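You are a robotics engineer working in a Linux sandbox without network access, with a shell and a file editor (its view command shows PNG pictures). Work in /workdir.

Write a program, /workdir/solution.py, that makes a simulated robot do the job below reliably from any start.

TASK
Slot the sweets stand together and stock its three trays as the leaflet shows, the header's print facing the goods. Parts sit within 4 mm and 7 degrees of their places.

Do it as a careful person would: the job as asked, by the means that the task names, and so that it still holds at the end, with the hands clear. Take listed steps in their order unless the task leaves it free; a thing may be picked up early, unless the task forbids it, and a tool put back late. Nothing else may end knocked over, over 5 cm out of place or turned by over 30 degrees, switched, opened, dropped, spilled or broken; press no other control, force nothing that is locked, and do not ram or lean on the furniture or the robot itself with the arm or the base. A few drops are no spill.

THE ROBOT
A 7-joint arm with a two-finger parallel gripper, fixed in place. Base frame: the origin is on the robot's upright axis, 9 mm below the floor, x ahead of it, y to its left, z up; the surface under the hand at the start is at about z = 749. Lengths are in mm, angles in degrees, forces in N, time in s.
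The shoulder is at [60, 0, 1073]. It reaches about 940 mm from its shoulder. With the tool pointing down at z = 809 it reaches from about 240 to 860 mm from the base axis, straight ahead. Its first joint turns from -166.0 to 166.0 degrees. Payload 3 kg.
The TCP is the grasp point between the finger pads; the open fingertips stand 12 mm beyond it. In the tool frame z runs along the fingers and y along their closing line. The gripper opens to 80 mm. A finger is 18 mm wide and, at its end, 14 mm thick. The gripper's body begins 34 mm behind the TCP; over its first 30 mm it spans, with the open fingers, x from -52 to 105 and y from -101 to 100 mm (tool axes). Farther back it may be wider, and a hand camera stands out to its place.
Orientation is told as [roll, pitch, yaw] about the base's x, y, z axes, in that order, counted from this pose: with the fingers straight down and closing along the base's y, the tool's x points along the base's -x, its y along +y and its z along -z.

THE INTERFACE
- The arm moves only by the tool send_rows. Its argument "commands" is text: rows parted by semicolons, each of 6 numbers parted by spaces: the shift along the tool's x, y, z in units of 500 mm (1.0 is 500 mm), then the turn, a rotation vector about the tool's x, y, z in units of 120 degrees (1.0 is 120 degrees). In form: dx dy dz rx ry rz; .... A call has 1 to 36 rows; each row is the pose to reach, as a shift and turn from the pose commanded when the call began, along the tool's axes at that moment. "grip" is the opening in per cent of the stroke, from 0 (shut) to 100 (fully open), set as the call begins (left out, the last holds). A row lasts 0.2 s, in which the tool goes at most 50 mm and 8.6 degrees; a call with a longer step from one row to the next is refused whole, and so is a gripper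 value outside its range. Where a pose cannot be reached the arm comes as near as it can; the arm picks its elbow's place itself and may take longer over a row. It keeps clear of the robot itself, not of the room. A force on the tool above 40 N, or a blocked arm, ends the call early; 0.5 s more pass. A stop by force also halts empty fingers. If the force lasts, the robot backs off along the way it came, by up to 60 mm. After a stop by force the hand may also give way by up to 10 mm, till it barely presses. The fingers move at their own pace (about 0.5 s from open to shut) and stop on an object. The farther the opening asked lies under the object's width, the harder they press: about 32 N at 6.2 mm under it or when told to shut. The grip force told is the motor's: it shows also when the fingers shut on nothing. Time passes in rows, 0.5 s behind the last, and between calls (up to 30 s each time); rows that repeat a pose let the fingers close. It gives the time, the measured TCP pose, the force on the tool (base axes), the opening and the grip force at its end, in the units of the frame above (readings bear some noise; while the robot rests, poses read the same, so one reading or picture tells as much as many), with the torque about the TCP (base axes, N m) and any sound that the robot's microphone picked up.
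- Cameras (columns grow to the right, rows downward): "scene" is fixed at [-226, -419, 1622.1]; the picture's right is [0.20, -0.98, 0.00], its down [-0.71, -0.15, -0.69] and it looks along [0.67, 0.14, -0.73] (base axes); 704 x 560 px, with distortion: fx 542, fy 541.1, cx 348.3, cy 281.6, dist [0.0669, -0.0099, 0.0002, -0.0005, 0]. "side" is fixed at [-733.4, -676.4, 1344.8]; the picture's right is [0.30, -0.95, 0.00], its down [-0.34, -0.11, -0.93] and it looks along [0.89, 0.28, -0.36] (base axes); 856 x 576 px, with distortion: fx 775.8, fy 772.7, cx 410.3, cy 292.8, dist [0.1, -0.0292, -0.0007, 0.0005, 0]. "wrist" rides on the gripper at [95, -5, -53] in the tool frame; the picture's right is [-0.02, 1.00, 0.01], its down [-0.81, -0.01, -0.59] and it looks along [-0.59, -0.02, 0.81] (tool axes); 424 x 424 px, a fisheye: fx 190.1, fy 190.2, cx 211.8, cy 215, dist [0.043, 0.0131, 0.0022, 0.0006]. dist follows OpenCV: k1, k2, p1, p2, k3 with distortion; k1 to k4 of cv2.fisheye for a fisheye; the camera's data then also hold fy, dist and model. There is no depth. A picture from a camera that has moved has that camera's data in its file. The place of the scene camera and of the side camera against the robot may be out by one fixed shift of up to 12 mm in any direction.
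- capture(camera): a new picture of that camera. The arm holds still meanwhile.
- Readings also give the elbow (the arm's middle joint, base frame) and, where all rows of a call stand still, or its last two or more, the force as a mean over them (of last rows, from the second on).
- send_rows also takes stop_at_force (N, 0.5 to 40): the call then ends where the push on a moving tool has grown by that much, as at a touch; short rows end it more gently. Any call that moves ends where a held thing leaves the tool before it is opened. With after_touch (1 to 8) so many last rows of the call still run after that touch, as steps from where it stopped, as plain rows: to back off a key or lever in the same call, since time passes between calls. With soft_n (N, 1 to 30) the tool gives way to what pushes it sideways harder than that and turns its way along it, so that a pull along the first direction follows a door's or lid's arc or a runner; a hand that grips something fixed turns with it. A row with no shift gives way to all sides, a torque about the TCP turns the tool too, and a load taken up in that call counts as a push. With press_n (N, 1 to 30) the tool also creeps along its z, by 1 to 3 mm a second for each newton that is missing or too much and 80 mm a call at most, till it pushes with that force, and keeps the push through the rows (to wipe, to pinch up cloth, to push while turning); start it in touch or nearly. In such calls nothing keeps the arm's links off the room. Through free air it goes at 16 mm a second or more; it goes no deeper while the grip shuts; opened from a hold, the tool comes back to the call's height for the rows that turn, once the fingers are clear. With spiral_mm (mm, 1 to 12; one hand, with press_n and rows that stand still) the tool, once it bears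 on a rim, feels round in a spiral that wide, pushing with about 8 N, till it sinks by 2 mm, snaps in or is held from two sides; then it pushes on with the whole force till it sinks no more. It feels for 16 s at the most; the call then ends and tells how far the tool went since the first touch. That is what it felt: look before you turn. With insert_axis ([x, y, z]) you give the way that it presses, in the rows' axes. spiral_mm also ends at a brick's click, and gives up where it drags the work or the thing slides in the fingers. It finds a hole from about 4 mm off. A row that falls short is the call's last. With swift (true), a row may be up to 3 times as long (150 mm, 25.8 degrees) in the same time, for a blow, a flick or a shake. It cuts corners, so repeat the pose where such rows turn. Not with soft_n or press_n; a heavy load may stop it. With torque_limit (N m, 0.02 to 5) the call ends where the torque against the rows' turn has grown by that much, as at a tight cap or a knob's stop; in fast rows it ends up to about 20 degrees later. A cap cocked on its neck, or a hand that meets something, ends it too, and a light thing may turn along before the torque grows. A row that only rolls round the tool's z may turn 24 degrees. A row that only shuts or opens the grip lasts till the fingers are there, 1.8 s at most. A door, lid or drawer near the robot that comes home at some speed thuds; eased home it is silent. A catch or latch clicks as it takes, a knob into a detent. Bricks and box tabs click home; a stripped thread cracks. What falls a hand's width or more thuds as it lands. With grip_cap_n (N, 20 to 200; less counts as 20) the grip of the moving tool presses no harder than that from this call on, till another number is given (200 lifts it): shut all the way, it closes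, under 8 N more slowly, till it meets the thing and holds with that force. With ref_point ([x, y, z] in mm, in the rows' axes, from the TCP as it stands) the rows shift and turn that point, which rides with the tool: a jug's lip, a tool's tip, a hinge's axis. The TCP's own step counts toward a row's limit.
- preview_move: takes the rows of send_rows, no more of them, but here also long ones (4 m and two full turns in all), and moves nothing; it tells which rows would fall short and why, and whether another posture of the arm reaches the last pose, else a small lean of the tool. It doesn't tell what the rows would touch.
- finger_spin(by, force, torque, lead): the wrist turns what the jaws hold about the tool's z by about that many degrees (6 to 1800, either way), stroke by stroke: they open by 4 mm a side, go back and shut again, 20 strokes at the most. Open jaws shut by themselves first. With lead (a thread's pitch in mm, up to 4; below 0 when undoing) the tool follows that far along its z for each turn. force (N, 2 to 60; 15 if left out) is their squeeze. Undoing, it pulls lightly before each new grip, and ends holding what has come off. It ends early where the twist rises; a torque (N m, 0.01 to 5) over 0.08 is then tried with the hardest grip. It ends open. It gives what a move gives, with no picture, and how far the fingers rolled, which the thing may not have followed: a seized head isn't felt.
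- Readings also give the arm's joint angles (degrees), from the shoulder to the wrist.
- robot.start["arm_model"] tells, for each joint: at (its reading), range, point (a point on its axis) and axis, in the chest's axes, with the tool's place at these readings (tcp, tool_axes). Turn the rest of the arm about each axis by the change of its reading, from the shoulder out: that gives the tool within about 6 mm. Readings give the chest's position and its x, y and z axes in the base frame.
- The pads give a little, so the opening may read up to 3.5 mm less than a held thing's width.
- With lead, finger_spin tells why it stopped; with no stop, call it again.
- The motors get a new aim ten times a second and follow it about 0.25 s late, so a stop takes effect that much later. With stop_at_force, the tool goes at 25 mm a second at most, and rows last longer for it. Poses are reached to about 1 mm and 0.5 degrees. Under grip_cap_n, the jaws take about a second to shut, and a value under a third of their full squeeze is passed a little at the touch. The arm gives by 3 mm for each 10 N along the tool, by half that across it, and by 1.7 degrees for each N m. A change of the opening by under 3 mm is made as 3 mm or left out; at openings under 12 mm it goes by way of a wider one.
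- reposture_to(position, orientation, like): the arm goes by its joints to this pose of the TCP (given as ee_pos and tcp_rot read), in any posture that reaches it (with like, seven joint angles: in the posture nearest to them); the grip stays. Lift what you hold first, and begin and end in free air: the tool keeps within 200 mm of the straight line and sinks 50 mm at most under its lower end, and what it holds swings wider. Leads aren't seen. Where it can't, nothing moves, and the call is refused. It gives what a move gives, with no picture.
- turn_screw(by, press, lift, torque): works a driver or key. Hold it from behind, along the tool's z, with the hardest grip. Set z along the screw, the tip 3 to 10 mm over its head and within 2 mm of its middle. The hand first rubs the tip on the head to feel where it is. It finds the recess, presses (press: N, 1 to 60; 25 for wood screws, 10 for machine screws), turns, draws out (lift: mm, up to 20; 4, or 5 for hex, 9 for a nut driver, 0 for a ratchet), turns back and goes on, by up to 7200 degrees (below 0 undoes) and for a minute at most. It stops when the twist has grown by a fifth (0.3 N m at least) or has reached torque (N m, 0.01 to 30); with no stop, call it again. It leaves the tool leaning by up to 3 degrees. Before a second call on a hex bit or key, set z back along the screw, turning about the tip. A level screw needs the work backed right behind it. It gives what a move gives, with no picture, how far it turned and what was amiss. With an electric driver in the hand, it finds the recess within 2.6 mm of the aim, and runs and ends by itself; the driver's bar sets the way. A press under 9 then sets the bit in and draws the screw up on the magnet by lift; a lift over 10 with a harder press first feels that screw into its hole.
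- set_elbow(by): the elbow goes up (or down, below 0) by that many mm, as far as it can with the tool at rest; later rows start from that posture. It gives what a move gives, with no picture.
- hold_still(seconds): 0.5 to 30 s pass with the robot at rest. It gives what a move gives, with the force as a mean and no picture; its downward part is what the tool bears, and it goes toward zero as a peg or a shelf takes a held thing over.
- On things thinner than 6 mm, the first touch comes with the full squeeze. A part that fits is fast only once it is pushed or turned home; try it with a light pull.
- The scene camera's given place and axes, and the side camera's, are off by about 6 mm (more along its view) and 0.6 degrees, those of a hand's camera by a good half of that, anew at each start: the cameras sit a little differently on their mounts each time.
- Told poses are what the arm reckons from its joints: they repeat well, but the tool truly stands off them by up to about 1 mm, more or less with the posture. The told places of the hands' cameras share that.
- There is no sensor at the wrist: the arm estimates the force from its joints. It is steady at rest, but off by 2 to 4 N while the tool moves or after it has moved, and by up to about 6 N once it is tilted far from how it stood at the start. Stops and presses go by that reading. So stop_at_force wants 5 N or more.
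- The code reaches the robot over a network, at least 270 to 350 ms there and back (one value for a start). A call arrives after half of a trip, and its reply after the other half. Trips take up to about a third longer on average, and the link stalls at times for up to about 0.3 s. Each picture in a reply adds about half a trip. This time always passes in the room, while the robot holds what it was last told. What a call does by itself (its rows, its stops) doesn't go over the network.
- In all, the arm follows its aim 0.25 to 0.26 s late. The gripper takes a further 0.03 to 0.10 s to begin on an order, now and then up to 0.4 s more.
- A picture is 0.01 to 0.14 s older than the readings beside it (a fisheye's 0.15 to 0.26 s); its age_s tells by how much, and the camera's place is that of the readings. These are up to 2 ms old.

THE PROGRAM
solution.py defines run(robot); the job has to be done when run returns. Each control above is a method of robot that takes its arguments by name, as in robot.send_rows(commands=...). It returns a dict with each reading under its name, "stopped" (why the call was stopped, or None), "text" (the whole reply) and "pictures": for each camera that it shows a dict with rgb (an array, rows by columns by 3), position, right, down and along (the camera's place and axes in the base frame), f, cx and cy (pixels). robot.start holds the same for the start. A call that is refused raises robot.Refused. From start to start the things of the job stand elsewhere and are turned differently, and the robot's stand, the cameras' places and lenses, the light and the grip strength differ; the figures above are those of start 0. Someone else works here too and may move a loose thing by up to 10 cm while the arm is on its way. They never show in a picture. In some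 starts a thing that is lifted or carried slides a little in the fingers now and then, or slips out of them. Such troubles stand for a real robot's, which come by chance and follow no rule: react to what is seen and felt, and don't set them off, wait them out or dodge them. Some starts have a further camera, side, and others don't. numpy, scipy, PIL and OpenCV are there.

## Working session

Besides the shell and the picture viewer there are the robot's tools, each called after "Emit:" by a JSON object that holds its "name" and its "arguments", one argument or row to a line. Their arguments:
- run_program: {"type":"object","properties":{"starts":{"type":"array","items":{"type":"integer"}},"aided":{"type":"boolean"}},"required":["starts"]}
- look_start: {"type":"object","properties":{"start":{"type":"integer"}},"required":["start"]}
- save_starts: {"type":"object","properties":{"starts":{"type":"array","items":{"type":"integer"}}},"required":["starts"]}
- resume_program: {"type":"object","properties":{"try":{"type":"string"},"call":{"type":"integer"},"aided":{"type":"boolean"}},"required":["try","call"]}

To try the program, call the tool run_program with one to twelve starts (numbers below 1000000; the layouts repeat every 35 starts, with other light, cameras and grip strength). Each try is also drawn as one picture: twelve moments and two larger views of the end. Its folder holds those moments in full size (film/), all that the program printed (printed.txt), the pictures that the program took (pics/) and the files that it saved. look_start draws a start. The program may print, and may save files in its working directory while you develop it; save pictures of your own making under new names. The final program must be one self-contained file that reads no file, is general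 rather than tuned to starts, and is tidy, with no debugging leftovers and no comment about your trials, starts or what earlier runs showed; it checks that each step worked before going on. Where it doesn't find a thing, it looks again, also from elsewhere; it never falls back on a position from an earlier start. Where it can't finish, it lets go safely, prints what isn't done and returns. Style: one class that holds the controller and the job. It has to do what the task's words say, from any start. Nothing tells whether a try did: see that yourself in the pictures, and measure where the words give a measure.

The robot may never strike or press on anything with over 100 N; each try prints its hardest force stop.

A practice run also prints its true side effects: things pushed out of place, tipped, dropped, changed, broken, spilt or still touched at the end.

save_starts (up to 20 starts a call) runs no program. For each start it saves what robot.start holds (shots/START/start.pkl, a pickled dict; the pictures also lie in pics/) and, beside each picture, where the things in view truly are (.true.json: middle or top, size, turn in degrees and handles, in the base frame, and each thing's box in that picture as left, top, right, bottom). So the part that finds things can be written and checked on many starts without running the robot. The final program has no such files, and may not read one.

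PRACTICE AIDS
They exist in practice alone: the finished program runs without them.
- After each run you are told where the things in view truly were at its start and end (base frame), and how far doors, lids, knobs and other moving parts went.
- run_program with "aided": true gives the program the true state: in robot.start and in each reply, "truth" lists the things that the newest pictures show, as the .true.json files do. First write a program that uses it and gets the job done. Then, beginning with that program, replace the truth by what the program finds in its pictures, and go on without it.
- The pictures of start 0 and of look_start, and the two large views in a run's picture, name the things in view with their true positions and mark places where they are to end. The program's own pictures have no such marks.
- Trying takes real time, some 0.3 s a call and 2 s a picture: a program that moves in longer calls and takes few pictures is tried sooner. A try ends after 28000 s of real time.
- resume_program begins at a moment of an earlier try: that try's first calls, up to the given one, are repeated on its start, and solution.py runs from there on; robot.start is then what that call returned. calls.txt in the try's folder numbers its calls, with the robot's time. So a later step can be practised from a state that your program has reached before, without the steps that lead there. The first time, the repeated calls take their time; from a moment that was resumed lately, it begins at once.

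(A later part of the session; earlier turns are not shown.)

```bash
cd /workdir && sed -n 960,1400p final.py
```

```text
    def route(self, goal):
        """Poses straight up and over everything in the way, and those slowly down to a goal.
        It stays above the ceiling, the height of those things that may be anywhere."""
        relief = self.relief(TRAVEL_MARGIN, self.held, self.ceiling)
        load = np.zeros((0, 3))
        if self.held:
            load = carried(inv(self.tool) @ self.sized(self.held.pose), skin(self.held.shape.boxes, 8))
        start, end = self.present_stance(), self.stance(goal)
        way = end - start
        length = norm([way[0], np.radians(way[1]) * max(start[0], end[0]), way[2]])
        path = np.linspace(start, end, int(max(length / 30, (abs(way[1] + way[5]) + norm(way[3:5])) / 6)) + 2)
        for stance in path:
            for _ in range(2):
                stance[:] = self.within_reach(stance)
                pose = self.posed(stance)
                points = np.vstack([self.bulk(pose, self.reading["width"]), carried(pose, load)])
                stance[2] += max(0, self.overlap(relief, points))
        path[:, 2] = arch(path[:, 2])
        rise, fall = [np.linspace(low, [*low[:2], high[2], *low[3:]], int(abs(high[2] - low[2]) / step) + 2)
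                      for low, high, step in ((start, path[0], 40), (end, path[-1], 12))]
        over, down = [[self.posed(self.within_reach(stance)) for stance in stances]
                      for stances in ([*rise[1:-1], *path], fall[-2:0:-1])]
        return over, down + [goal]

    def travel(self, goal):
        """Takes the tool to a goal. The elbow drifts aside as the arm works, so it is set right at times."""
        if not self.held and abs(self.reading["joint angles"][2]) > 60:
            self.unwind()
        for _ in range(3):
            over, down = self.route(goal)
            if self.slide(*over, step=45):
                if norm(self.reading["elbow"] - self.arm(self.tool)[2]) > 90:
                    self.note(self.robot.set_elbow(by=150))
                if self.slide(*down, step=45):
                    return
            if self.reading["stopped"]:
                break
            self.unwind()
        raise Setback("the arm did not get where it should")

    def rest_pose(self, twist=0.0):
        return self.posed([500, self.stance(self.tool)[1], self.table + 480 - self.shoulder[2], 0, 0, twist])

    def unwind(self):
        """Gives the arm its plain posture back, high above the table. If the wrist is at its limits,
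        the arm is raised from the shoulder."""
        stance = self.present_stance()
        over, down = self.route(self.rest_pose(stance[5] / 2))
        self.slide(*over, *down)
        if self.tool[2, 3] < self.table + 360:
            if self.reading["stopped"]:
                raise Setback("the arm is stuck")
            raised = about(shift(*self.shoulder) @ turn(stance[1] * Z), turn(-25 * Y)) @ self.tool
            self.reposture(raised, self.reading["joint angles"])
        self.reposture(self.rest_pose(), [stance[1], 0, 0, 105, 0, 75, 0])

    def reposture(self, pose, joints):
        angles = Rotation.from_matrix((pose @ FINGERS_DOWN)[:3, :3]).as_euler("xyz", degrees=True)
        self.note(self.robot.reposture_to(position=pose[:3, 3].tolist(), orientation=angles.tolist(),
                                          like=[float(angle) for angle in joints]))

    def vantage(self, target, distance, twist=0.0, sideways=0.0, inward=0.0):
        """A free tool pose from which the hand's camera looks at a point."""
        pose = self.posed([0, heading(target - self.shoulder), 0, sideways, inward, twist])
        pose = shift(*target - carried(pose, CAMERA + distance * SIGHT)) @ pose
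        relief = self.relief(2 * TRAVEL_MARGIN, self.held, self.ceiling)
        for _ in range(2):
            pose = self.posed(self.within_reach(self.stance(pose)))
            pose = shift(z=max(0, self.overlap(relief, self.bulk(pose, STROKE)))) @ pose
        return pose

    def look_from(self, pose):
        self.travel(pose)
        return self.look()

    # --------------------------------------------------------------------------------- finding

    def sweep(self, radius=500, twist=0):
        """Pictures of the whole table, which lies round the middle of the scene camera's view."""
        bearing = heading(self.middle - self.shoulder)
        side = 1 if self.stance(self.tool)[1] < bearing else -1
        height = self.table + 370 - self.shoulder[2]
        return [self.look_from(self.posed([radius, bearing + side * aside, height, 0, 0, twist]))
                for aside in (-55, -33, -11, 11, 33, 55)]

    def survey(self):
        """Finds every thing of the job, with more pictures from elsewhere for those that are missed."""
        self.set_fingers(STROKE)
        views = self.sweep()
        self.parts = []
        sweeps = [(620, 60), (420, -60)]
        for what, find in [("base", self.find_base), ("leaflet", self.find_leaflet),
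                           ("base's front", self.measure_base), ("rack", self.find_rack),
                           ("trays and goods", self.find_loose), ("order of the goods", self.read_leaflet)]:
            while not find(views):
                if not sweeps:
                    raise Setback(f"cannot make out the {what}")
                views += self.sweep(*sweeps.pop(0))
        self.area = Delaunay([part.pose[:2, 3] for part in self.parts])
        self.list_steps()

    def find_base(self, views):
        found, = self.search(views, self.middle, 480, [self.outline(BASE, COLOURS["base"])], cell=6)
        self.base = new_part("base", found[0][1])
        self.base.seat = np.eye(4)
        return self.fit([[self.base]], views, (20, 20, 0, 0, 0, 5), WIDE, rig=RIG)[0] > 0.5

    def find_leaflet(self, views):
        """Finds the sheet by its lower edge. Its size is its own, and is kept in its pose."""
        scale, tries = self.scale, []
        for size in SHEET_SIZES / scale:
            width = SHEET_WIDTH * size
            ends = np.vstack([patch(10, side * (width / 2 + 25), 12, 14, 0) for side in (1, -1)])
            wanted = Record(points=np.linspace(-Y, Y, 200) * width / 2, ways=np.tile(Y, (200, 1)),
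                            yaws=np.arange(0, 360, 2.5), patches=[
                                (patch(10, 0, 12, width - 30, 0), COLOURS["paper"]),
                                (patch(-14, 0, 12, width, 0), COLOURS["table"]), (ends, COLOURS["table"])])
            for _, pose in self.search(views, self.base.pose[:3, 3], 850, [wanted], cell=5, count=6)[0]:
                self.scale = scale * size
                sheet = new_part("leaflet", pose @ turn(-SHEET_SLOPE * Y))
                quality, = self.fit([[sheet]], views, (15, 15, 15, 2, 4, 2), WIDE, rig=(0,) * 6 + (0.04, 0))
                sheet.pose[:3, :3] *= self.scale / scale
                self.scale = scale
                tries.append((quality, sheet))
        quality, self.leaflet = max(tries, key=lambda one: one[0])
        if quality > 0.65:
            self.parts.append(self.leaflet)
        return quality > 0.65

    def measure_base(self, views):
        """Looks at the base from all sides, which calibrates the camera and shows the front's red strip."""
        views += [self.look_from(self.vantage(self.base.pose[:3, 3], *how)) for how in [
            (300, 180), (300, 90), (340, 0, 25), (340, 0, 0, -25), (340, 0, -25), (300, -90)]]
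        quality, = self.fit([[self.base]], views, (20, 20, 0, 0, 0, 5), WIDE, rig=RIG)
        strip = np.linspace([-100.5, -100, 9], [-100.5, 100, 9], 20)
        front, back = [self.shows(views, self.base, carried(turn(a * Z), strip), "print") for a in (0, 180)]
        if back > front:
            self.base.pose = self.base.pose @ turn(180 * Z)
        if quality > 0.6:
            self.parts.append(self.base)
        return quality > 0.6

    def colours(self, views, part, points):
        """The tints of those points of a part that the pictures show."""
        points = carried(self.sized(part.pose), points)
        return np.vstack([tint(sample(view.rgb, self.pixels(view, points[None]))[0])[
            self.in_sight(view, points, [part] + self.parts)] for view in views])

    def shows(self, views, part, points, colour):
        """How much the points of a part look like a colour, from 0 to 1."""
        alike = likeness(self.colours(views, part, points), COLOURS[colour])
        return alike.sum() / (len(alike) + 1)

    def nearest(self, views, pose, count=6):
        """The pictures that show a place best."""
        place = pose[None, :3, 3]
        return sorted(views, key=lambda view: (not self.in_sight(view, place, [])[0],
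                                               norm(self.eye(view)[:3, 3] - place)))[:count]

    def find_rack(self, views):
        """Finds the header by its top edge and tries the ways in which the boards can stand beside it."""
        wanted = self.outline(HEADER, COLOURS["wood"], RACK_FLOOR)
        wanted.patches = [(patch(0, 0, 2, 260, 85), COLOURS["wood"])]
        tries = []
        for _, pose in self.search(views, self.base.pose[:3, 3], 650, [wanted], count=6)[0]:
            near = self.nearest(views, pose)
            for side, way in itertools.product((0, 180), repeat=2):
                rack = pose @ turn(side * Z) @ self.offset(-RACK_PITCH)
                slots = [rack @ self.offset(x * RACK_PITCH, 0, RACK_FLOOR) for x in (1, 0, -1)]
                group = [new_part("rack", rack), new_part("header", slots[0])]
                group += [new_part("side board", slot @ turn((90 + way) * Z)) for slot in slots[1:]]
                tries.append((self.fit([group], near, (10, 15, 0, 0, 0, 3), (8, 5, 3, 2))[0], group, near))
        _, group, near = max(tries, key=lambda one: one[0])
        qualities = self.fit([[part] for part in group], near, (3, 3, 0, 0, 0, 0.5), (4, 3, 2, 2))
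        if qualities.min() < 0.3:
            return False
        self.parts += group
        self.rack, self.rack_place = group[0], group[0].pose
        self.faced(group[1], views)
        return True

    def print_side(self, views, header):
        """Above 0 if the print is on the header's front as it is posed, below 0 if on its back."""
        face = carried(shift(-2.3, 0, 60) @ turn(90 * Y), patch(0, 0, 50, 220, 0))
        front, back = [self.shows(views, header, points, "print") - self.shows(views, header, points, "wood")
                       for points in (face, face * [-1, 1, 1])]
        return front - back

    def faced(self, part, views):
        """The part; if it is the header, posed so that the print is on its front."""
        if part.shape is HEADER and self.print_side(views, part) < 0:
            part.pose = part.pose @ turn(180 * Z)
        return part

    def missing(self, names):
        return Counter(names) - Counter(part.name for part in self.parts)

    def find_loose(self, views, centre=None, radius=700):
        """Finds the trays and goods on the table that are not known: first those that stand, then
        those that lie. Tells whether all are known now."""
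        for lying, least in [(False, 0.8), (True, 0.62)]:
            ways = [(name, np.eye(4), SHAPES[name]) for name in self.missing(LOOSE)]
            ways += [(name, *fall) for name in self.missing(GOODS) if lying for fall in falls(SHAPES[name])]
            wanted = [self.outline(body, COLOURS[name], -SHAPES[name].round * pose[2, 3]) for name, pose, body in ways]
            tries = []
            for (name, pose, _), found in zip(ways, self.search(views, self.middle if centre is None else centre, radius, wanted)):
                for score, spot in found:
                    if score > 0.1:
                        part = new_part(name, spot @ self.scaled(pose))
                        tries.append((score, self.settle(part, self.nearest(views, spot)), part))
            self.admit([(score * quality ** 2, part) for score, quality, part in tries if quality > least])
        return not self.missing(LOOSE)

    def find_fallen(self, views, place):
        """Finds things that are not known, however they lie, in pictures from all round a place."""
        cloud, tries = self.unknown_edges(views, place), []
        for name in self.missing(SLOTTED + LOOSE) if len(cloud) else ():
            points = cloud
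            if name in LOOSE:
                alike = [sample(cv2.dilate(likeness(tint(view.rgb), COLOURS[name]), None, iterations=2),
                                self.pixels(view, cloud[None]))[0] for view in views]
                points = cloud[np.mean(alike, 0) > 0.3]
            poses = list(self.lay_on(SHAPES[name], points)) if len(points) > 20 else []
            for pose in poses + (self.lay_on_colour(name, views, place) if SHAPES[name].round else []):
                part = new_part(name, pose)
                quality, = self.fit([[part]], views, (8,) * 6, (4, 3, 2, 2), shift(*self.centre(part)))
                lowest = carried(self.sized(part.pose), part.shape.points)[:, 2].min()
                if (quality > 0.8 and lowest > self.table - 4 and not (name in GOODS and part.pose[2, 2] < -0.9)
                        and len(self.showing([part], views, len(part.shape.points) / 2)) > 2):
                    tries.append((quality, self.faced(part, views)))
        self.admit(tries)

    def admit(self, tries):
        """Takes the best of the rated parts as found, as far as they are missing and their place is free."""
        for _, part in sorted(tries, key=lambda one: -one[0]):
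            if self.missing(SLOTTED + LOOSE)[part.name] and not any(self.in_place_of(part, other) for other in self.parts):
                self.parts.append(part)
                if part.name in GOODS and not upright(part.pose):
                    self.find_top(part)

    def in_place_of(self, part, other):
        """Whether a part would be where another one is. Goods may have given way a little."""
        depth = 8 if other.name in GOODS else 4
        return (norm(self.centre(part) - self.centre(other)) < 15
                or self.clash(part, other, depth) or self.clash(other, part, depth))

    def fit_resting(self, part, views, spread):
        """Fits a part where it rests. In their slots, the boards and the header can lean either way."""
        home, fits = part.pose, []
        for lean in (0, 2, -2) if part.name in SLOTTED else (0,):
            part.pose = home @ turn(lean * (X if part.shape is BOARD else Y))
            fits.append((self.fit([[part]], views, spread, NEAR)[0] - 0.03 * bool(lean), part.pose))
        quality, part.pose = max(fits, key=lambda one: one[0])
        return quality

    def fit_askew(self, part, views):
        """Fits a part as if it had not gone all the way into its place. Gives the best quality and pose."""
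        how, home, fits = HANDLING[part.shape], part.pose, []
        rim = how.gates[-1].rim
        for lift, angles in [(rim / 2, how.askew), (rim / 2, -how.askew), (rim, 0 * X)]:
            part.pose = home @ motion([0, 0, lift, *angles])
            fits.append((self.refit([part], views, (2,) * 6), part.pose))
        part.pose = home
        return max(fits, key=lambda one: one[0])

    def find_slotted(self, views):
        """Looks in all slots for the boards and the header that are not known."""
        for name in self.missing(SLOTTED).elements():
            poses = [self.rack.pose @ self.offset(x * RACK_PITCH, 0, RACK_FLOOR) @ turn((a + 90 * (name != "header")) * Z)
                     for x in (1, 0, -1) for a in (0, 180)]
            tries = []
            for pose in poses + [self.base.pose @ seat for other, seat in self.open_frame() if other == name]:
                part, near = new_part(name, pose), self.nearest(views, pose, 3)
                askew = self.fit_askew(part, near)[1]
                for start, spread, bonus in [(pose, HANDLING[part.shape].rest, 0.1), (askew, (2,) * 6, 0)]:
                    part = new_part(name, start)
                    self.refit([part], near, spread)
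                    quality, = self.fit([[part]], near, spread)
                    if quality > 0.7 and not any(self.clash(part, other, -8) for other in self.parts if other.name in SLOTTED):
                        tries.append((quality + bonus, part))
            if tries:
                self.parts.append(self.faced(max(tries, key=lambda one: one[0])[1], views))

    def settle(self, part, views):
        """Fits a thing that the search has turned up. What has fallen over may lean on something."""
        quality, = self.fit([[part]], views, (8, 8, 0, 0, 0, 8), (3, 2, 2))
        if not upright(part.pose):
            flat = quality, part.pose
            leaning = self.fit([[part]], views, (8,) * 6)[0] - 0.1, part.pose
            quality, part.pose = max(flat, leaning, key=lambda one: one[0])
        return quality

    def find_top(self, part):
        """Looks at lying goods from both sides to tell by their print which end is their top."""
        depth, width, height = part.shape.size
        views = [self.look_from(self.vantage(self.centre(part), 220, *how)) for how in [(0, 0, 20), (80, 20), (-80, -20)]]
        self.fit([[part]], views, (2,) * 6, NEAR)
        band = np.linspace([depth / 2 + 0.3, -width / 4, 0], [depth / 2 + 0.3, width / 4, 0], 9) * [1, not part.shape.round, 1]
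        band = np.vstack([carried(turn(a * Z), band) for a in HANDLING[part.shape].twins])
        marked, plain = [norm(self.colours(views, part, band + share * height * Z) - tint(COLOURS[part.name]), axis=1)
                         for share in (MARKS[part.name], 1 - MARKS[part.name])]
        if len(marked) and len(plain) and marked.mean() < plain.mean():
            part.pose = part.pose @ self.offset(z=height) @ turn(180 * X)

    def clash(self, part, other, depth):
        """Whether a part would be in another one by more than a depth."""
        points = carried(inv(self.sized(other.pose)) @ self.sized(part.pose),
                         np.vstack([skin(part.shape.boxes, 12), part.shape.boxes.mean(1)]))
        return depth_in(other.shape.boxes, points).max() > depth

    def read_leaflet(self, views):
        """Reads off the leaflet's view from above which goods go into which pocket."""
        panel = carried(self.sized(self.leaflet.pose), PANEL)
        view = self.look_from(self.vantage(panel, 230, inward=-15))
        self.fit([[self.leaflet]], [view], (6, 6, 6, 1, 2, 1), WIDE)

        def printed(points):
            return sample(view.rgb, self.pixels(view, carried(self.sized(self.leaflet.pose), points)))

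        paper = np.median(printed(PANEL + patch(0, 65, 60, 6, 0)[None])[0], axis=0)
        spot = patch(0, 0, 4, 8, 0)
        readings = []
        for slip in itertools.product(range(-9, 10), range(-9, 10), [0]):
            stock, worst = [], 0
            for tier in TIERS:
                spots = PANEL + slip + PANEL_SCALE * np.array([[[tier.x, y, 0]] for y in tier.pockets]) + spot
                seen = tint(printed(spots) * 255 / paper)
                unlike = norm(seen[:, None] - tint([[COLOURS[name]] for name in tier.stock]), axis=3).mean(2)
                pockets, goods = linear_sum_assignment(unlike)
                stock.append([tier.stock[k] for k in goods])
                worst += unlike[pockets, goods].mean() / len(TIERS)
            readings.append((worst, stock))
        worst, self.stock = min(readings)
        return worst < 0.3

    def stand(self):
        return [part for part in self.parts if part.seat is not None]

    def group_of(self, part):
        """The part with all that moves with it; what stands on the table comes first."""
        racked = [self.rack] + [p for p in self.parts if p.name in SLOTTED and p.seat is None
                                and upright(p.pose) and norm((p.pose - self.rack.pose)[:3, 3]) < 45]
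        return next((group for group in (self.stand(), racked) if part in group), [part])

    def showing(self, group, views, least):
        """The pictures that should show more than so many edge points of a group."""
        return [view for view in views if sum(len(self.edges(view, part, self.parts)[0]) for part in group) > least]

    def strays(self, views, place, radius):
        """Fits the things round a place anew, and gives the groups that the pictures show to have gone.
        A small error of height counts for much from close by, so a poor fit is tried again with that free."""
        gone = []
        for part in self.parts:
            group = self.group_of(part)
            if part in (self.leaflet, self.held, *group[1:]) or norm(part.pose[:2, 3] - place[:2]) > radius:
                continue
            poses = [p.pose for p in group]
            near = self.nearest(self.showing(group, views, sum(len(p.shape.points) for p in group) / 4), part.pose)
            if near and self.refit(group, near, ON_TABLE) < 0.5:
                set_poses(group, poses)
                if self.fit([group], near, (1, 1, 3, 0, 0, 1), NEAR)[0] < 0.7:
                    gone.append(group)
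                set_poses(group, poses)
        return gone

    def follow(self, group, views):
        """Finds the stand or the rack again after it has been moved."""
        back = inv(self.sized(group[0].pose))
        points = np.vstack([carried(back @ self.sized(p.pose), p.shape.points) for p in group])
        ways = np.vstack([p.shape.ways @ (inv(group[0].pose) @ p.pose)[:3, :3].T for p in group])
        level = (abs(ways[:, 2]) < 0.1) & (points[:, 2] > 10)
        points[:, 2] = (points[:, 2] / 3).round() * 3
        wanted = Record(points=points[level], ways=ways[level], patches=[],
                        yaws=heading(group[0].pose[:3, 0]) + np.arange(-60, 61, 2.5))
        seats = [inv(group[0].pose) @ part.pose for part in group]
        tries = []
        for _, pose in self.search(views, group[0].pose[:3, 3], 300, [wanted], count=6)[0]:
            copy = [new_part(part.name, pose @ seat) for part, seat in zip(group, seats)]
            known, self.parts = self.parts, [part for part in self.parts if part not in group]
            quality, = self.fit([copy], views, ON_TABLE)
            tries.append((quality * bool(self.showing(copy, views, len(points) / 6)), copy))
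            self.parts = known
        quality, copy = max(tries, key=lambda one: one[0])
        if quality > 0.5:
            set_poses(group, [part.pose for part in copy])
            if group[0] is self.rack:
                self.rack_place = self.rack.pose
        return quality > 0.5

    def take_stock(self, place):
        """Looks round a place, then farther afield, till every thing is known again."""
        place, self.ceiling = np.array([*place[:2], self.table]), STAND_HEIGHT
        views = [self.look_from(self.vantage(place, 320, twist)) for twist in (90, 0, -70)]
        for sweep, spot in [(None, place), ((500, 0), self.base.pose[:3, 3]), ((620, 60), self.rack.pose[:3, 3])]:
            views += self.sweep(*sweep) if sweep else []
            gone = self.strays(views, place, np.inf if sweep else 250)
            self.parts = [part for part in self.parts if [part] not in gone or part in (self.base, self.rack)]
            lost = [group[0] for group in gone
                    if group[0] in self.parts and not self.follow(group, self.nearest(views, group[0].pose))]
            if self.base in lost:
                continue
            self.ceiling = GOODS_HEIGHT
            for part in self.group_of(self.rack):
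                self.refit([part], self.nearest(views, part.pose), ON_TABLE if part is self.rack else HANDLING[part.shape].rest)
            self.find_slotted(views)
            self.find_loose(views, *(self.middle, 700) if sweep else (place, 300))
            if self.missing(LOOSE + SLOTTED) and not self.held:
                self.set_fingers(STROKE)
                ring = [self.look_from(self.vantage(spot, 400, twist)) for twist in range(-95, 181, 55)]
                self.find_fallen(ring, spot)
                views += ring
            if not lost and not self.missing(LOOSE + SLOTTED):
                return
        if self.base in lost:
            raise Setback("cannot find the stand")

    # -------------------------------------------------------------------------------- planning

    def access(self, reliefs, pose, width, plays, drop=0.0):
        """The cheapest way to have the hand round a part at a tool pose: its cost, the fingers'
        opening and how far above the pose the hand has to stay. The hand comes from straight
        above, so its fingers have to be nearly level with each other."""
        slant = abs(pose[2, 1])
        strain = max(self.strain(pose), self.strain(shift(z=HOVER + 20) @ pose)) + 20 * slant if slant < 0.35 else np.inf
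        strain += sum(15 * (norm(amount(inv(other) @ pose)) < 20) for other in self.thwarted)
        ways = [(np.inf, 0, 0)]
        for play in plays if strain < np.inf else ():
            opening = np.clip(width + play, 12.5, STROKE)
            points = self.bulk(pose, opening)
            rise = max(0, self.overlap(reliefs[0], points))
            if rise <= drop:
                tight = sum(3 * (self.overlap(relief, points) - relief.margin > rise) for relief in reliefs[1:])
                ways.append((strain + tight + rise / 2 + 16 / play, opening, rise))
        return min(ways)

    def plan(self, part, goal, start=None):
        """The best way to hold a part both where it is and at a goal, or None. The fingertips may
        graze what a fallen part lies on."""
        how = HANDLING[part.shape]
        start = part.pose if start is None else start
```

```bash
cd /workdir && sed -n 1400,1700p final.py
```

```text
        start = part.pose if start is None else start
        graze, drop = 2 * (not upright(start)), max(how.drop, 2 * (not upright(goal)))
        reliefs = [self.relief(margin, part) for margin in (1, 3, 7)]
        best = None
        for way in sorted(how.holds, key=lambda way: way.cost):
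            bound = (best.cost if best else np.inf) - way.cost
            pose, width = self.offset(*way.place) @ way.pose, way.width * self.scale
            if bound < 3:
                break
            (taking, opening, _), first = min(
                (self.access(reliefs, start @ turn(a * Z) @ pose, width, (18, 12, 6), graze), a) for a in how.twins)
            if taking >= bound:
                continue
            (putting, release, rise), last = min(
                (self.access(reliefs, goal @ turn(a * Z) @ pose, width, (10, 5), drop), a) for a in how.twins)
            if taking + putting < bound:
                best = Record(part=part, cost=way.cost + taking + putting, hold=turn(first * Z) @ pose, width=width,
                              twin=turn((last - first) * Z), opening=opening, release=release, rise=rise,
                              start=start, goal=goal, seat=None)
        return best

    def presses(self, reliefs, places):
        """The tool poses in which shut fingers can press on one of the places, the best first."""
        ways = [(way.cost + self.access(reliefs, shift(z=2) @ place @ way.pose, 0, [12])[0], place @ way.pose)
                for place in places for way in PRESSES]
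        return [pose for cost, pose in sorted(ways, key=lambda one: one[0]) if cost < np.inf]

    # -------------------------------------------------------------------------------- handling

    def feel(self, goal):
        """Goes slowly to a pose unless the arm touches something; one stop by force may be noise."""
        arrived = self.slide(self.stepped(goal), step=5, stop_at_force=9)
        if not arrived and "blocked" not in self.reading["text"]:
            arrived = self.slide(self.stepped(goal), step=5, stop_at_force=9)
        if not arrived:
            self.thwarted.append(goal)
        return arrived

    def pick(self, plan):
        """Looks from above whether a part and its neighbours are still there, and grasps it."""
        part = plan.part
        self.set_fingers(plan.opening)
        grasp = part.pose @ plan.hold
        high = self.overlap(self.relief(TRAVEL_MARGIN, floor=GOODS_HEIGHT), self.bulk(grasp, plan.opening))
        for height in (high, HOVER) if high > HOVER + 25 else (max(high, HOVER),):
            above = self.posed(self.within_reach(self.stance(shift(z=height) @ part.pose @ plan.hold)))
            if height < high:
                self.slide(above)
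            else:
                self.travel(above)
            view = self.look()
            if (self.strays([view], part.pose[:3, 3], 160)
                    or self.fit_resting(part, [view], HANDLING[part.shape].rest) < 0.5
                    or norm((part.pose @ plan.hold - grasp)[:3, 3]) > 6):
                raise Setback(f"things have moved round the {part.name}")
        self.grasp(plan)

    def grasp(self, plan):
        part = plan.part
        if not self.feel(part.pose @ plan.hold):
            raise Setback(f"something is in the way of the {part.name}")
        self.set_fingers(0, grip_cap_n=HANDLING[part.shape].squeeze)
        if abs(self.reading["width"] - plan.width) > min(4, plan.width / 2):
            self.set_fingers(plan.opening)
            raise Setback(f"the fingers missed the {part.name}")
        slip = amount(inv(self.tool) @ part.pose @ plan.hold) * [1, 0, 1, 0, 1, 0]
        self.held, self.grip, self.task = part, motion(slip) @ inv(plan.hold), plan
        plan.start, part.pose, part.seat = part.pose, self.tool @ self.grip, None

    def sight_held(self, view):
        """Fits the held part: close to how it was gripped, unless it has plainly slid since."""
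        part = self.held
        frame = shift(*self.tool[:3, 3]) @ turn((heading(self.tool[:3, 1]) - 90) * Z)
        gripped = part.pose = self.tool @ self.grip
        firm, = self.fit([[part]], [view], (0.3, 0.25, 0.5 if part.shape is BOARD else 0.05, 0.1, 0.2, 0.1), (3, 2, 2), frame)
        best, pose = firm + HANDLING[part.shape].doubt, part.pose
        for angle in (0, 2.5, -2.5, 5, -5, 8, -8):
            part.pose = about(frame, turn(angle * Y)) @ gripped
            quality, = self.fit([[part]], [view], (0, 0.25, 4, 0.1, 4, 0.1), WIDE, frame)
            if quality > best:
                best, pose, self.grip = quality, part.pose, inv(self.tool) @ part.pose
        part.pose = pose

    def holds_tray(self):
        return self.held is not None and self.held.name in TRAYS

    def fit_stand(self, views):
        """Fits the stand. A held tray hides most of it, so it then counts as turned only if that is plain."""
        stand = self.stand()
        if not self.showing(stand, views, 60):
            return
        if self.holds_tray():
            firm, = self.fit([stand], views, (0.4, 0.4, 0.3, 0, 0, 0), NEAR)
            poses = [part.pose for part in stand]
            free, = self.fit([stand], views, (1, 1, 0.3, 0, 0, 0.5), NEAR)
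            if free < firm + 0.06:
                set_poses(stand, poses)
            found = max(firm, free) > 0.55
        else:
            found = any(self.fit([stand], views, (3, 3, 0.3, 0, 0, 1), reaches)[0] > least
                        for reaches, least in ((NEAR, 0.75), (WIDE, 0.5)))
        if not found:
            raise Setback("the stand has moved")

    def sight(self, support):
        """Sees in one picture where the held part is and where it is to go."""
        view = self.look()
        self.sight_held(view)
        self.fit_stand([view])
        if support.shape not in (BASE, BOARD):
            self.fit([[support]], [view], HANDLING[support.shape].play, (3, 2, 2))

    def release(self, opening):
        self.held = None
        self.set_fingers(opening)
        self.slide(shift(z=HOVER) @ self.tool, step=8)

    def support(self, model, place):
        """The part of the stand that bears a part at a place on the base."""
        return min((part for part in self.stand() if part.shape is BEARERS[model]),
                   key=lambda part: norm(part.seat[:3, 3] - place))

    def entries(self, plan):
        """The held part's gates, with the parts that they lead into, and its tipped pose on the
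        base. Of a tray, the end away from the camera goes first; of the header, which turns easily
        in the fingers, the end nearer to them."""
        how, seat = HANDLING[plan.part.shape], plan.seat
        lopsided = plan.part.shape is HEADER and abs(plan.hold[1, 3]) > 15
        flip = turn(180 * Z * (plan.hold[1, 3] < 0 if lopsided else plan.hold[1, 0] > 0.5))
        entries = []
        for gate in how.gates:
            point = carried(flip, gate.point) * self.scale
            place = carried(self.offset(z=gate.rim) @ seat @ plan.twin, point)
            support = self.support(plan.part.shape, place)
            entries.append(Record(gate=gate, point=point, support=support, nudges=iter(gate.nudges),
                                  rim=carried(inv(support.seat), place)))
        return entries, seat @ plan.twin @ about(flip, turn(how.tip))

    def gap(self, entry):
        """The way from a gate's point on the held part to its rim."""
        return carried(entry.support.pose, entry.rim) - carried(self.held.pose, entry.point)

    def passed(self, entry):
        return self.gap(entry)[2] > entry.gate.depth / 2

    def enter(self, entry, tipped):
        """One try to pass a gate. The arm gives where the part meets the rim; it is then lifted again."""
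        part, axes = self.held, self.base.pose[:2, :2]
        nudge = next(entry.nudges, None)
        if nudge is None:
            self.thwarted.append(self.base.pose @ self.task.seat @ self.task.twin @ self.task.hold)
            raise Setback(f"the {part.name} does not go in")
        point = carried(inv(self.tool) @ part.pose, entry.point)
        goal = self.tool if tipped is None else self.base.pose @ tipped @ inv(part.pose) @ self.tool
        target = carried(entry.support.pose, entry.rim) + [*axes @ nudge, 2.5]
        above = self.stepped(shift(*target - carried(goal, point)) @ goal, point, (axes / entry.gate.slack).T,
                             0.01 if tipped is None else (0.5, 0.5, 0.3))
        stroke = entry.gate.depth + 2.5
        path = [about(self.base.pose, shift(*way)) @ above for way in [*entry.gate.sway, -stroke * Z]]
        arrived = self.slide(above, above, *path, step=2.1, stop_at_force=2 * entry.gate.depth)
        if not self.passed(entry):
            self.slide(shift(z=stroke + 1 if arrived else round(self.gap(entry)[2] + 4)) @ self.tool)

    def thread(self, plan, entries, tipped):
        """Takes the held part through its gates. The header may turn in the fingers where it meets a rim."""
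        part = plan.part
        while not all(map(self.passed, entries)):
            self.sight(entries[0].support)
            entry = next((entry for entry in entries if not self.passed(entry)), entries[-1])
            if entry in entries[2:] and norm(amount(self.grip @ plan.hold)[2:]) > 8:
                self.regrip(plan, entries)
            steady = entry in entries[1:][-1:] and norm(amount(inv(self.base.pose @ tipped) @ part.pose)[3]) < 1
            self.enter(entry, None if steady else tipped)
            if entry in entries[3:] and self.passed(entry):
                self.sight_held(self.look())

    def regrip(self, plan, entries):
        """Lets the header sink onto the posts, round which its notches are, and takes it anew."""
        part = plan.part
        sunk = shift(z=min(0, *[self.gap(entry)[2] for entry in entries])) @ part.pose
        if better := self.plan(part, self.base.pose @ plan.seat, sunk):
            self.release(plan.opening)
            part.pose, plan.hold = sunk, better.hold
            self.travel(shift(z=HOVER) @ sunk @ plan.hold)
            self.grasp(plan)
            self.sight(entries[0].support)

    def insert(self, plan):
        """Takes the held part to its seat, through one gate after the other, and lets go."""
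        part, seat = plan.part, plan.seat
        entries, tipped = self.entries(plan)
        rim = entries[0].gate.rim * self.scale + 2.1 * norm(HANDLING[part.shape].tip)

        def over(height):
            return shift(z=height) @ self.base.pose @ tipped @ inv(part.pose) @ self.tool

        ahead = about(self.base.pose, shift(0 if part.name in GOODS else -8))
        points = carried(self.sized(ahead @ self.base.pose @ tipped), skin(part.shape.boxes, 4))
        high = max(rim + 8, self.overlap(self.relief(6, part), points)) + 12
        self.travel(ahead @ over(high))
        self.sight(entries[0].support)
        self.slide(self.stepped(over(high)))
        if not self.feel(over(rim + 4)):
            raise Setback(f"something is in the place of the {part.name}")
        self.thread(plan, entries, tipped)

        level = self.base.pose @ seat @ plan.twin
        level[:2, 3] = part.pose[:2, 3]
        height = plan.rise + 2 if plan.rise else -1.5 if part.name in GOODS else -3
        for force in (10, 22):
            goal = shift(z=height) @ level @ inv(part.pose) @ self.tool
            if len(entries) == 1:
                goal = shift(z=round((goal - self.tool)[2, 3])) @ self.tool
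            if (self.slide(self.stepped(goal, (inv(self.tool) @ part.pose)[:3, 3]), step=2, stop_at_force=force)
                    or (part.pose - level)[2, 3] < plan.rise + 1):
                break
        if (part.pose - level)[2, 3] > max(height + 1.5, 3):
            self.sight_held(self.look())
            ends = carried(self.sized(part.pose), part.shape.size * [[0.5, 0.5, 0], [-0.5, -0.5, 0]])
            low, high = np.sort(ends[:, 2] - level[2, 3]) / (entries[-1].gate.rim * self.scale)
            if low > 0.5 if part.shape is BOARD else high > 0.75:
                raise Setback(f"the {part.name} has caught on the rim")
        self.release(plan.release)
        part.pose, part.seat = level @ inv(plan.twin), seat
        if part.shape is BOARD:
            self.press_home(part)
        if part.name in GOODS and self.open_steps():
            self.check_seats([part], [self.look()])
            if part.seat is seat:
                return
            part.pose, part.seat = self.base.pose @ seat, seat
        self.inspect()
        self.straighten()
        if part.seat is None:
            raise Setback(f"the {part.name} does not sit right")

    def press_home(self, board):
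        """Presses with shut fingers on a board's front tab, which the tight slot holds back."""
        reliefs = [self.relief(margin) for margin in (1, 7, 14)]
        for pose in self.presses(reliefs, [board.pose @ self.offset(-68, 0, 40)])[:1]:
            self.travel(shift(z=30) @ pose)
            self.set_fingers(0)
            self.slide(shift(z=-6) @ pose, step=3, stop_at_force=25)
            self.slide(shift(z=30) @ pose, step=3)

    def check_seats(self, parts, views):
        """Fits parts of the stand in and over their seats; those that are not in them lose their seat."""
        self.fit_stand(views)
        bearers = [BEARERS[part.shape] for part in self.stand()[1:]]
        for part in parts:
            seated = self.fit_resting(part, views, HANDLING[part.shape].play)
            if part.shape in bearers:
                continue
            fits = [(seated + 0.1, part.pose), self.fit_askew(part, views)]
            quality, part.pose = max(fits, key=lambda one: one[0])
            error = carried(inv(self.base.pose @ part.seat), part.pose[:3, 3])
            highest = abs(error[2]) + abs(part.pose[2, :2]) @ part.shape.size[:2] / 2
            if quality < 0.55 or norm(error[:2]) > 7 or highest > 3.5 + 2.5 * (part.name in GOODS) or norm(tilt(part.pose[:3, 2])) > 5:
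                part.seat = None
            else:
                part.pose = fits[0][1]

    def inspect(self):
        """Looks at the stand from above each of its sides and checks all that is in it."""
        views = []
        for y in SIDES:
            target = carried(self.sized(self.base.pose), [20, 0.8 * y, 90])
            twist = self.stance(shift(*target - self.base.pose[:3, 3]) @ self.base.pose @ FINGERS_DOWN)[5]
            views.append(self.look_from(self.vantage(target, 270, np.clip(twist, -90, 180))))
        self.fit_stand(views)
        self.fit([[self.base]], views, ON_TABLE, (3, 2, 2))
        self.check_seats(self.stand()[1:], views)
        for part in self.stand():
            if part.shape is HEADER and self.print_side(views, part) < -0.3:
                part.pose, part.seat = part.pose @ turn(180 * Z), None

    def straighten(self):
        """The boards have play in the base, so they may lean. Draws them upright: one by one while
        they are bare, and later by the header."""
        frame = self.stand()[1:]
        bare = all(part.shape is BOARD for part in frame)
        for part in 2 * [part for part in frame if bare or part.shape is HEADER]:
            seat, plan = part.seat, self.plan(part, part.pose)
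            if seat is None or plan is None:
                continue
            lean = ((inv(self.base.pose) @ part.pose - seat) @ plan.hold)[1, 3]
            if abs(lean) > 1.8:
                self.pick(plan)
                part.seat = seat
                self.slide(self.stepped(about(self.base.pose, shift(y=-lean)) @ self.tool), step=1, stop_at_force=15)
                self.release(plan.opening)
                part.pose = self.base.pose @ seat
                self.inspect()

    def set_down(self, plan):
        """Puts the held part on the table."""
        def over(height):
            return shift(z=plan.rise + height) @ plan.goal @ plan.twin @ inv(self.held.pose) @ self.tool

        self.travel(over(20))
        self.sight_held(self.look())
```

```bash
cd /workdir && sed -n 1700,1960p final.py
```

```text
        self.sight_held(self.look())
        self.slide(over(15), over(-3), step=2, stop_at_force=8)
        self.release(plan.release)
        plan.part.pose = plan.goal @ plan.twin

    def room(self, places, part):
        """How much room a part would have at places on the table. The hand needs more of it at the
        leaflet, at the stand and in all that lies behind the stand."""
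        def ground(parts):
            return np.vstack([carried(self.sized(p.pose), skin(p.shape.boxes, 15)) - self.shoulder for p in parts])[:, :2]

        places = places - self.shoulder[:2]
        tall = np.vstack([factor * ground([self.base, self.leaflet]) for factor in (1, 1.3, 1.6)])
        return np.minimum(cKDTree(ground(p for p in self.parts if p is not part)).query(places)[0],
                          cKDTree(tall).query(places)[0] - 80)

    def free_spots(self, part):
        """Upright poses on the table with room round them."""
        grid = self.shoulder[:2] + [radius * turn(bearing * Z)[:2, 0]
                                    for radius in range(380, 720, 20) for bearing in range(-120, 120, 2)]
        grid = grid[self.area.find_simplex(grid) >= 0]
        room = self.room(grid, part).clip(None, part.shape.size.max() / 2 + 90)
        order = np.argsort(norm(grid - part.pose[:2, 3], axis=1) / 30 - room)
        return [shift(*grid[k], self.table) @ turn(yaw * Z) for k in order[:12:4] for yaw in range(0, 180, 30)]

    def move_aside(self, part, goal=None):
        """Stands a part on a free spot, and on one from which it can be taken to its goal, if given.
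        What lies so that the hand cannot stand it up is first laid down another way round."""
        spots = self.free_spots(part) if self.plan(part, part.pose) else []
        stages = [(spot, goal) for spot in spots]
        if part.name in GOODS + BOARDS and not upright(part.pose):
            fall = max((pose @ turn(a * Z) for pose, _ in falls(part.shape) for a in (0, 180)),
                       key=lambda pose: pose[2, :3] @ part.pose[2, :3])
            stages += [(spot @ turn(a * Z) @ self.scaled(fall), spot @ turn(heading(fall[:2, 1]) * Z - 90 * Z))
                       for spot in spots for a in (0, 180)]
        relief, points = self.relief(5, part), skin(part.shape.boxes, 8)
        for spot, after in stages:
            if (self.overlap(relief, carried(self.sized(spot), points)) < relief.margin + 1
                    and (after is None or self.plan(part, after, spot)) and (plan := self.plan(part, spot))):
                self.pick(plan)
                self.set_down(plan)
                self.moved_aside.append(part)
                return True
        return False

    def draw_out(self, part):
        """Draws fallen goods that the hand cannot get round toward the open, with its fingertips on them."""
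        points = carried(self.sized(part.pose), skin(part.shape.boxes, 6))
        top = shift(*points.mean(0)[:2], points[:, 2].max()) @ turn(heading(part.pose[:3, 2]) * Z)
        reliefs = [self.relief(margin, part) for margin in (1, 3, 7)]
        draws = []
        for pose, angle in itertools.product(self.presses(reliefs, [top @ shift(x) for x in (0, 18, -18)])[:24:3],
                                             range(0, 360, 20)):
            for length in range(10, 300, 10):
                way = shift(*length * (top @ turn(angle * Z))[:3, 0])
                if (self.overlap(reliefs[0], carried(way, points)) > 8 and length > 10
                        or self.access(reliefs[:1], way @ pose, 0, [12])[0] == np.inf
                        or self.area.find_simplex((way @ top)[:2, 3]) < 0):
                    break
                rolling = part.shape.round * abs(np.sin(np.radians(angle)))
                draws += [(length * (0.1 + rolling), pose, way)] * (length > 20)
        if draws:
            room = self.room(np.array([(way @ top)[:2, 3] for *_, way in draws]), part).clip(None, 60)
            _, pose, way = draws[np.argmax(room - [cost for cost, *_ in draws])]
            self.set_fingers(0)
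            self.travel(shift(z=20) @ pose)
            self.slide(shift(z=-2) @ pose, step=2, stop_at_force=12)
            self.slide(way @ shift(z=-1.5) @ pose, step=5, stop_at_force=20)
            self.slide(shift(z=HOVER) @ self.tool, step=8)
            self.parts.remove(part)
            self.take_stock(self.tool[:3, 3])
        return bool(draws)

    def effort(self, group, change):
        """What it would cost to put up the stand if the rack were moved."""
        known, total = self.parts, 0
        moved = [new_part(part.name, change @ part.pose) for part in group]
        self.parts = [part for part in known if part not in group] + moved
        for name, seat in self.open_frame():
            plans = [] if name in LOOSE or total > HOPELESS else self.plans(name, seat)
            total += 0 if name in LOOSE else plans[0].cost if plans else HOPELESS
            self.parts.remove(plans[0].part if plans else self.spare(name)[0])
            self.parts.append(new_part(name, self.base.pose @ seat, seat))
        self.parts = known
        return total

    def draw_rack(self):
        """Draws the rack by one of its parts, if a part in it is hard to reach. It stays near its place."""
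        group = self.group_of(self.rack)
        centre = shift(*self.rack_place[:3, 3])
        inward = heading(self.shoulder - centre[:3, 3])
        plans = [plan for part in group[1:] if (plan := self.plan(part, part.pose))]
        bound, best = self.effort(group, np.eye(4)) - 22, None
        for (pull, aside), angle in itertools.product(
                [(0, 0), (20, 0), (38, 0), (38, 45), (38, -45)], (0, -11, 11, -22, 22)):
            change = (shift(*pull * turn((inward + aside) * Z)[:3, 0]) @ about(centre, turn(angle * Z))
                      @ self.rack_place @ inv(self.rack.pose))
            cost = pull / 8 + abs(angle) / 4
            if plans and cost + 20 < bound and not any(
                    self.clash(new_part(part.name, change @ part.pose), other, -8)
                    for part in group for other in self.parts if other not in group):
                cost += self.effort(group, change)
                if cost < bound:
                    bound, best = cost, change
        if best is not None:
            plan = min(plans, key=lambda plan: plan.cost)
            self.pick(plan)
            poses = [best @ part.pose for part in group]
            self.feel(shift(z=2) @ best @ self.tool)
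            self.release(plan.opening)
            set_poses(group, poses)
            self.take_stock(self.rack.pose[:3, 3])
        return best is not None

    # --------------------------------------------------------------------------------- the job

    def list_steps(self):
        """The leaflet's steps; each has the names and seats of the parts that it adds."""
        self.steps = [[("side board", self.offset(0, y, SLOT_FLOOR)) for y in SIDES[::-1]]]
        self.steps += [[(tier.tray, self.offset(tier.x, 0, SLOT_FLOOR + tier.z))] for tier in TIERS]
        self.steps += [[("header", self.offset(POST, 0, SLOT_FLOOR + 130))]]
        self.steps += [[(name, self.offset(tier.x, y, SLOT_FLOOR + tier.z + POCKET_FLOOR))
                        for name, y in zip(stock, tier.pockets)] for tier, stock in zip(TIERS, self.stock)]

    def open_steps(self):
        steps = [[(name, seat) for name, seat in step if not any(part.seat is seat for part in self.parts)]
                 for step in self.steps]
        return [step for step in steps if step]

    def open_frame(self):
        """The open seats of the stand's own parts."""
        return [(name, seat) for step in self.open_steps() for name, seat in step if name not in GOODS]

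    def spare(self, name):
        return [part for part in self.parts if part.name == name and part.seat is None]

    def plans(self, name, seat):
        """The ways to fill a seat, the best first. No other goods may lie over it."""
        over = new_part(name, shift(z=20) @ self.base.pose @ seat)
        covering = {part for other in set(GOODS) for part in self.spare(other) if self.clash(part, over, 2)}
        plans = [plan for part in self.spare(name) if covering <= {part} and (plan := self.plan(part, self.base.pose @ seat))]
        return sorted(plans, key=lambda plan: plan.cost)

    def clear_surroundings(self):
        """Moves those goods away that the hand could not get at once the stand is up."""
        coming = [new_part(name, self.base.pose @ seat) for name, seat in self.open_frame()]
        for part in [part for part in self.parts if coming and part.name in GOODS]:
            if part not in self.moved_aside and norm((part.pose - self.base.pose)[:2, 3]) < 400:
                known, self.parts = self.parts, [self.leaflet, *self.stand(), *coming]
                plan = self.plan(part, part.pose)
                self.parts = known
                if plan is None or plan.cost > 26:
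                    self.move_aside(part)

    def add_part(self, step):
        """Puts in one of the parts of a step, or makes it possible to. Goods that have fallen onto
        the stand are taken off first."""
        if any(self.move_aside(part) for name in set(GOODS) for part in self.spare(name)
               if self.centre(part)[2] > self.table + 50 and not upright(part.pose)):
            return
        for name, seat in step:
            for plan in self.plans(name, seat)[:1]:
                plan.seat = seat
                self.pick(plan)
                self.slide(shift(z=25) @ self.tool, step=6)
                self.insert(plan)
                return
        for name, seat in step:
            if any(self.move_aside(part, self.base.pose @ seat) for part in self.spare(name)
                   if name != "header" and part not in self.group_of(self.rack)):
                return
        if step[0][0] not in LOOSE and self.draw_rack():
            return
        wanted = [part for name, _ in step for part in self.spare(name)]
        beside = [(norm((part.pose - other.pose)[:2, 3]) - other.shape.size[1] / 2, part)
                  for other in wanted for name in set(LOOSE) for part in self.spare(name)
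                  if part not in wanted + self.moved_aside[-3:]]
        if not (any(far < 130 and self.move_aside(part) for far, part in sorted(beside, key=lambda one: one[0]))
                or any(self.draw_out(part) for part in wanted if not upright(part.pose) and part.pose[2, 3] < self.table + 40)):
            raise Setback(f"cannot get hold of the {step[0][0]}")

    def recover(self):
        """Finds things again after a setback, and puts down what the hand still holds. A tray is
        put down first, as it is in the camera's way."""
        place, part = self.tool[:3, 3], self.held
        self.slide(shift(z=25) @ self.tool, step=4)
        if self.holds_tray():
            self.put_back()
        self.take_stock(place)
        if self.held and self.task.seat is None:
            self.set_down(self.task)
        elif part and part.name in SLOTTED:
            self.insert(self.task)
        elif part:
            self.put_back()
            self.inspect()
            self.straighten()

    def put_back(self):
        """Puts what the hand holds back where it was. Trays and goods that did not stand on the
        table go to a free spot."""
        if self.held:
            plan = self.task
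            plan.goal, plan.twin, plan.release, plan.rise = plan.start, np.eye(4), plan.opening, 0
            if self.held.name in LOOSE and plan.start[2, 3] > self.table + 3:
                reliefs = [self.relief(1, self.held)]
                plan.goal = min((spot @ turn(a * Z) for spot in self.free_spots(self.held) for a in (0, 180)),
                                key=lambda spot: self.access(reliefs, spot @ plan.hold, plan.width, [10]))
            self.set_down(plan)

    def advance(self):
        """Does the next piece of the job."""
        if not self.steps:
            self.survey()
        if self.missing(SLOTTED):
            raise Setback("cannot find the " + " and the ".join(self.missing(SLOTTED)))
        if len(self.group_of(self.rack)) == 4:
            self.draw_rack()
        self.clear_surroundings()
        self.add_part(self.open_steps()[:self.passed_over + 1][-1])

    def build(self):
        """Goes on till all is in its place. When many tries in a row have brought nothing, it passes
        on to the next tray's goods, or gives up if the stand itself is not done."""
        most, tries, work = 0, 0, self.advance
        while (self.open_steps() or not self.steps) and tries < 10:
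            try:
                work()
                work = self.advance
            except (Setback, self.robot.Refused) as setback:
                print(f"Setback: {setback}")
                work = self.recover if self.steps else self.advance
            most, tries = (len(self.stand()), 0) if len(self.stand()) > most else (most, tries + 1)
            if tries == 10 and len(self.open_steps()) > self.passed_over + 1 and not self.open_frame():
                self.passed_over, tries = self.passed_over + 1, 0

    def leave(self):
        """Empties the hand and takes it clear of the work."""
        for work in (self.put_back, lambda: self.held and self.release(self.task.opening),
                     lambda: self.travel(self.rest_pose())):
            with contextlib.suppress(Setback, self.robot.Refused):
                work()

    def run(self):
        try:
            self.build()
        finally:
            self.leave()
            left = [name for step in self.open_steps() for name, _ in step] if self.steps else ["everything"]
            print("Not done: " + ", ".join(left) if left else "The stand is built and stocked.")


def run(robot):
    SweetsStand(robot).run()
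```

```bash
cd /workdir && cmp final.py solution.py && cat fin.py && cat rep.sh
```

```text
import glob,re,sys
for a in sys.argv[1:]:
  for d in sorted(glob.glob('runs/%s*/out.txt'%a)):
    S=[l for l in open(d) if l.startswith('   sits')];R=[]
    for l in S:
        g=[[float(x) for x in s.split()] for s in re.findall(r'\[([^\]]*)\]',l)];R.append((l.split()[1][:3],g[1][0],g[1][1],g[2][0]))
    F=R[-20:]
    print(d[5:-8],'lean',' '.join('%.1f'%r[3] for r in R if r[0]=='sid'),'|',' '.join('%s %.1f'%(r[0],r[2]) for r in F if r[0] in('hea','bro')),'goods %.1f'%max((r[1]**2+r[2]**2)**.5 for r in F if r[0] not in('hea','bro')))
# brief report of a batch
for d in runs/$1_start*; do echo "## $d steps $(grep -c '^== ' $d/out.txt) misses $(grep -c 'gate.*False' $d/out.txt) $(grep -E "= END|Not done|stocked" $d/out.txt)"
grep -E "Setback|GONE|FOUND .*\[.+\]|ends|leant|ASIDE|draw|Error|Refused|sound|reach$2" $d/out.txt | cut -c1-170 | uniq -c | head -${3:-14}; done
```

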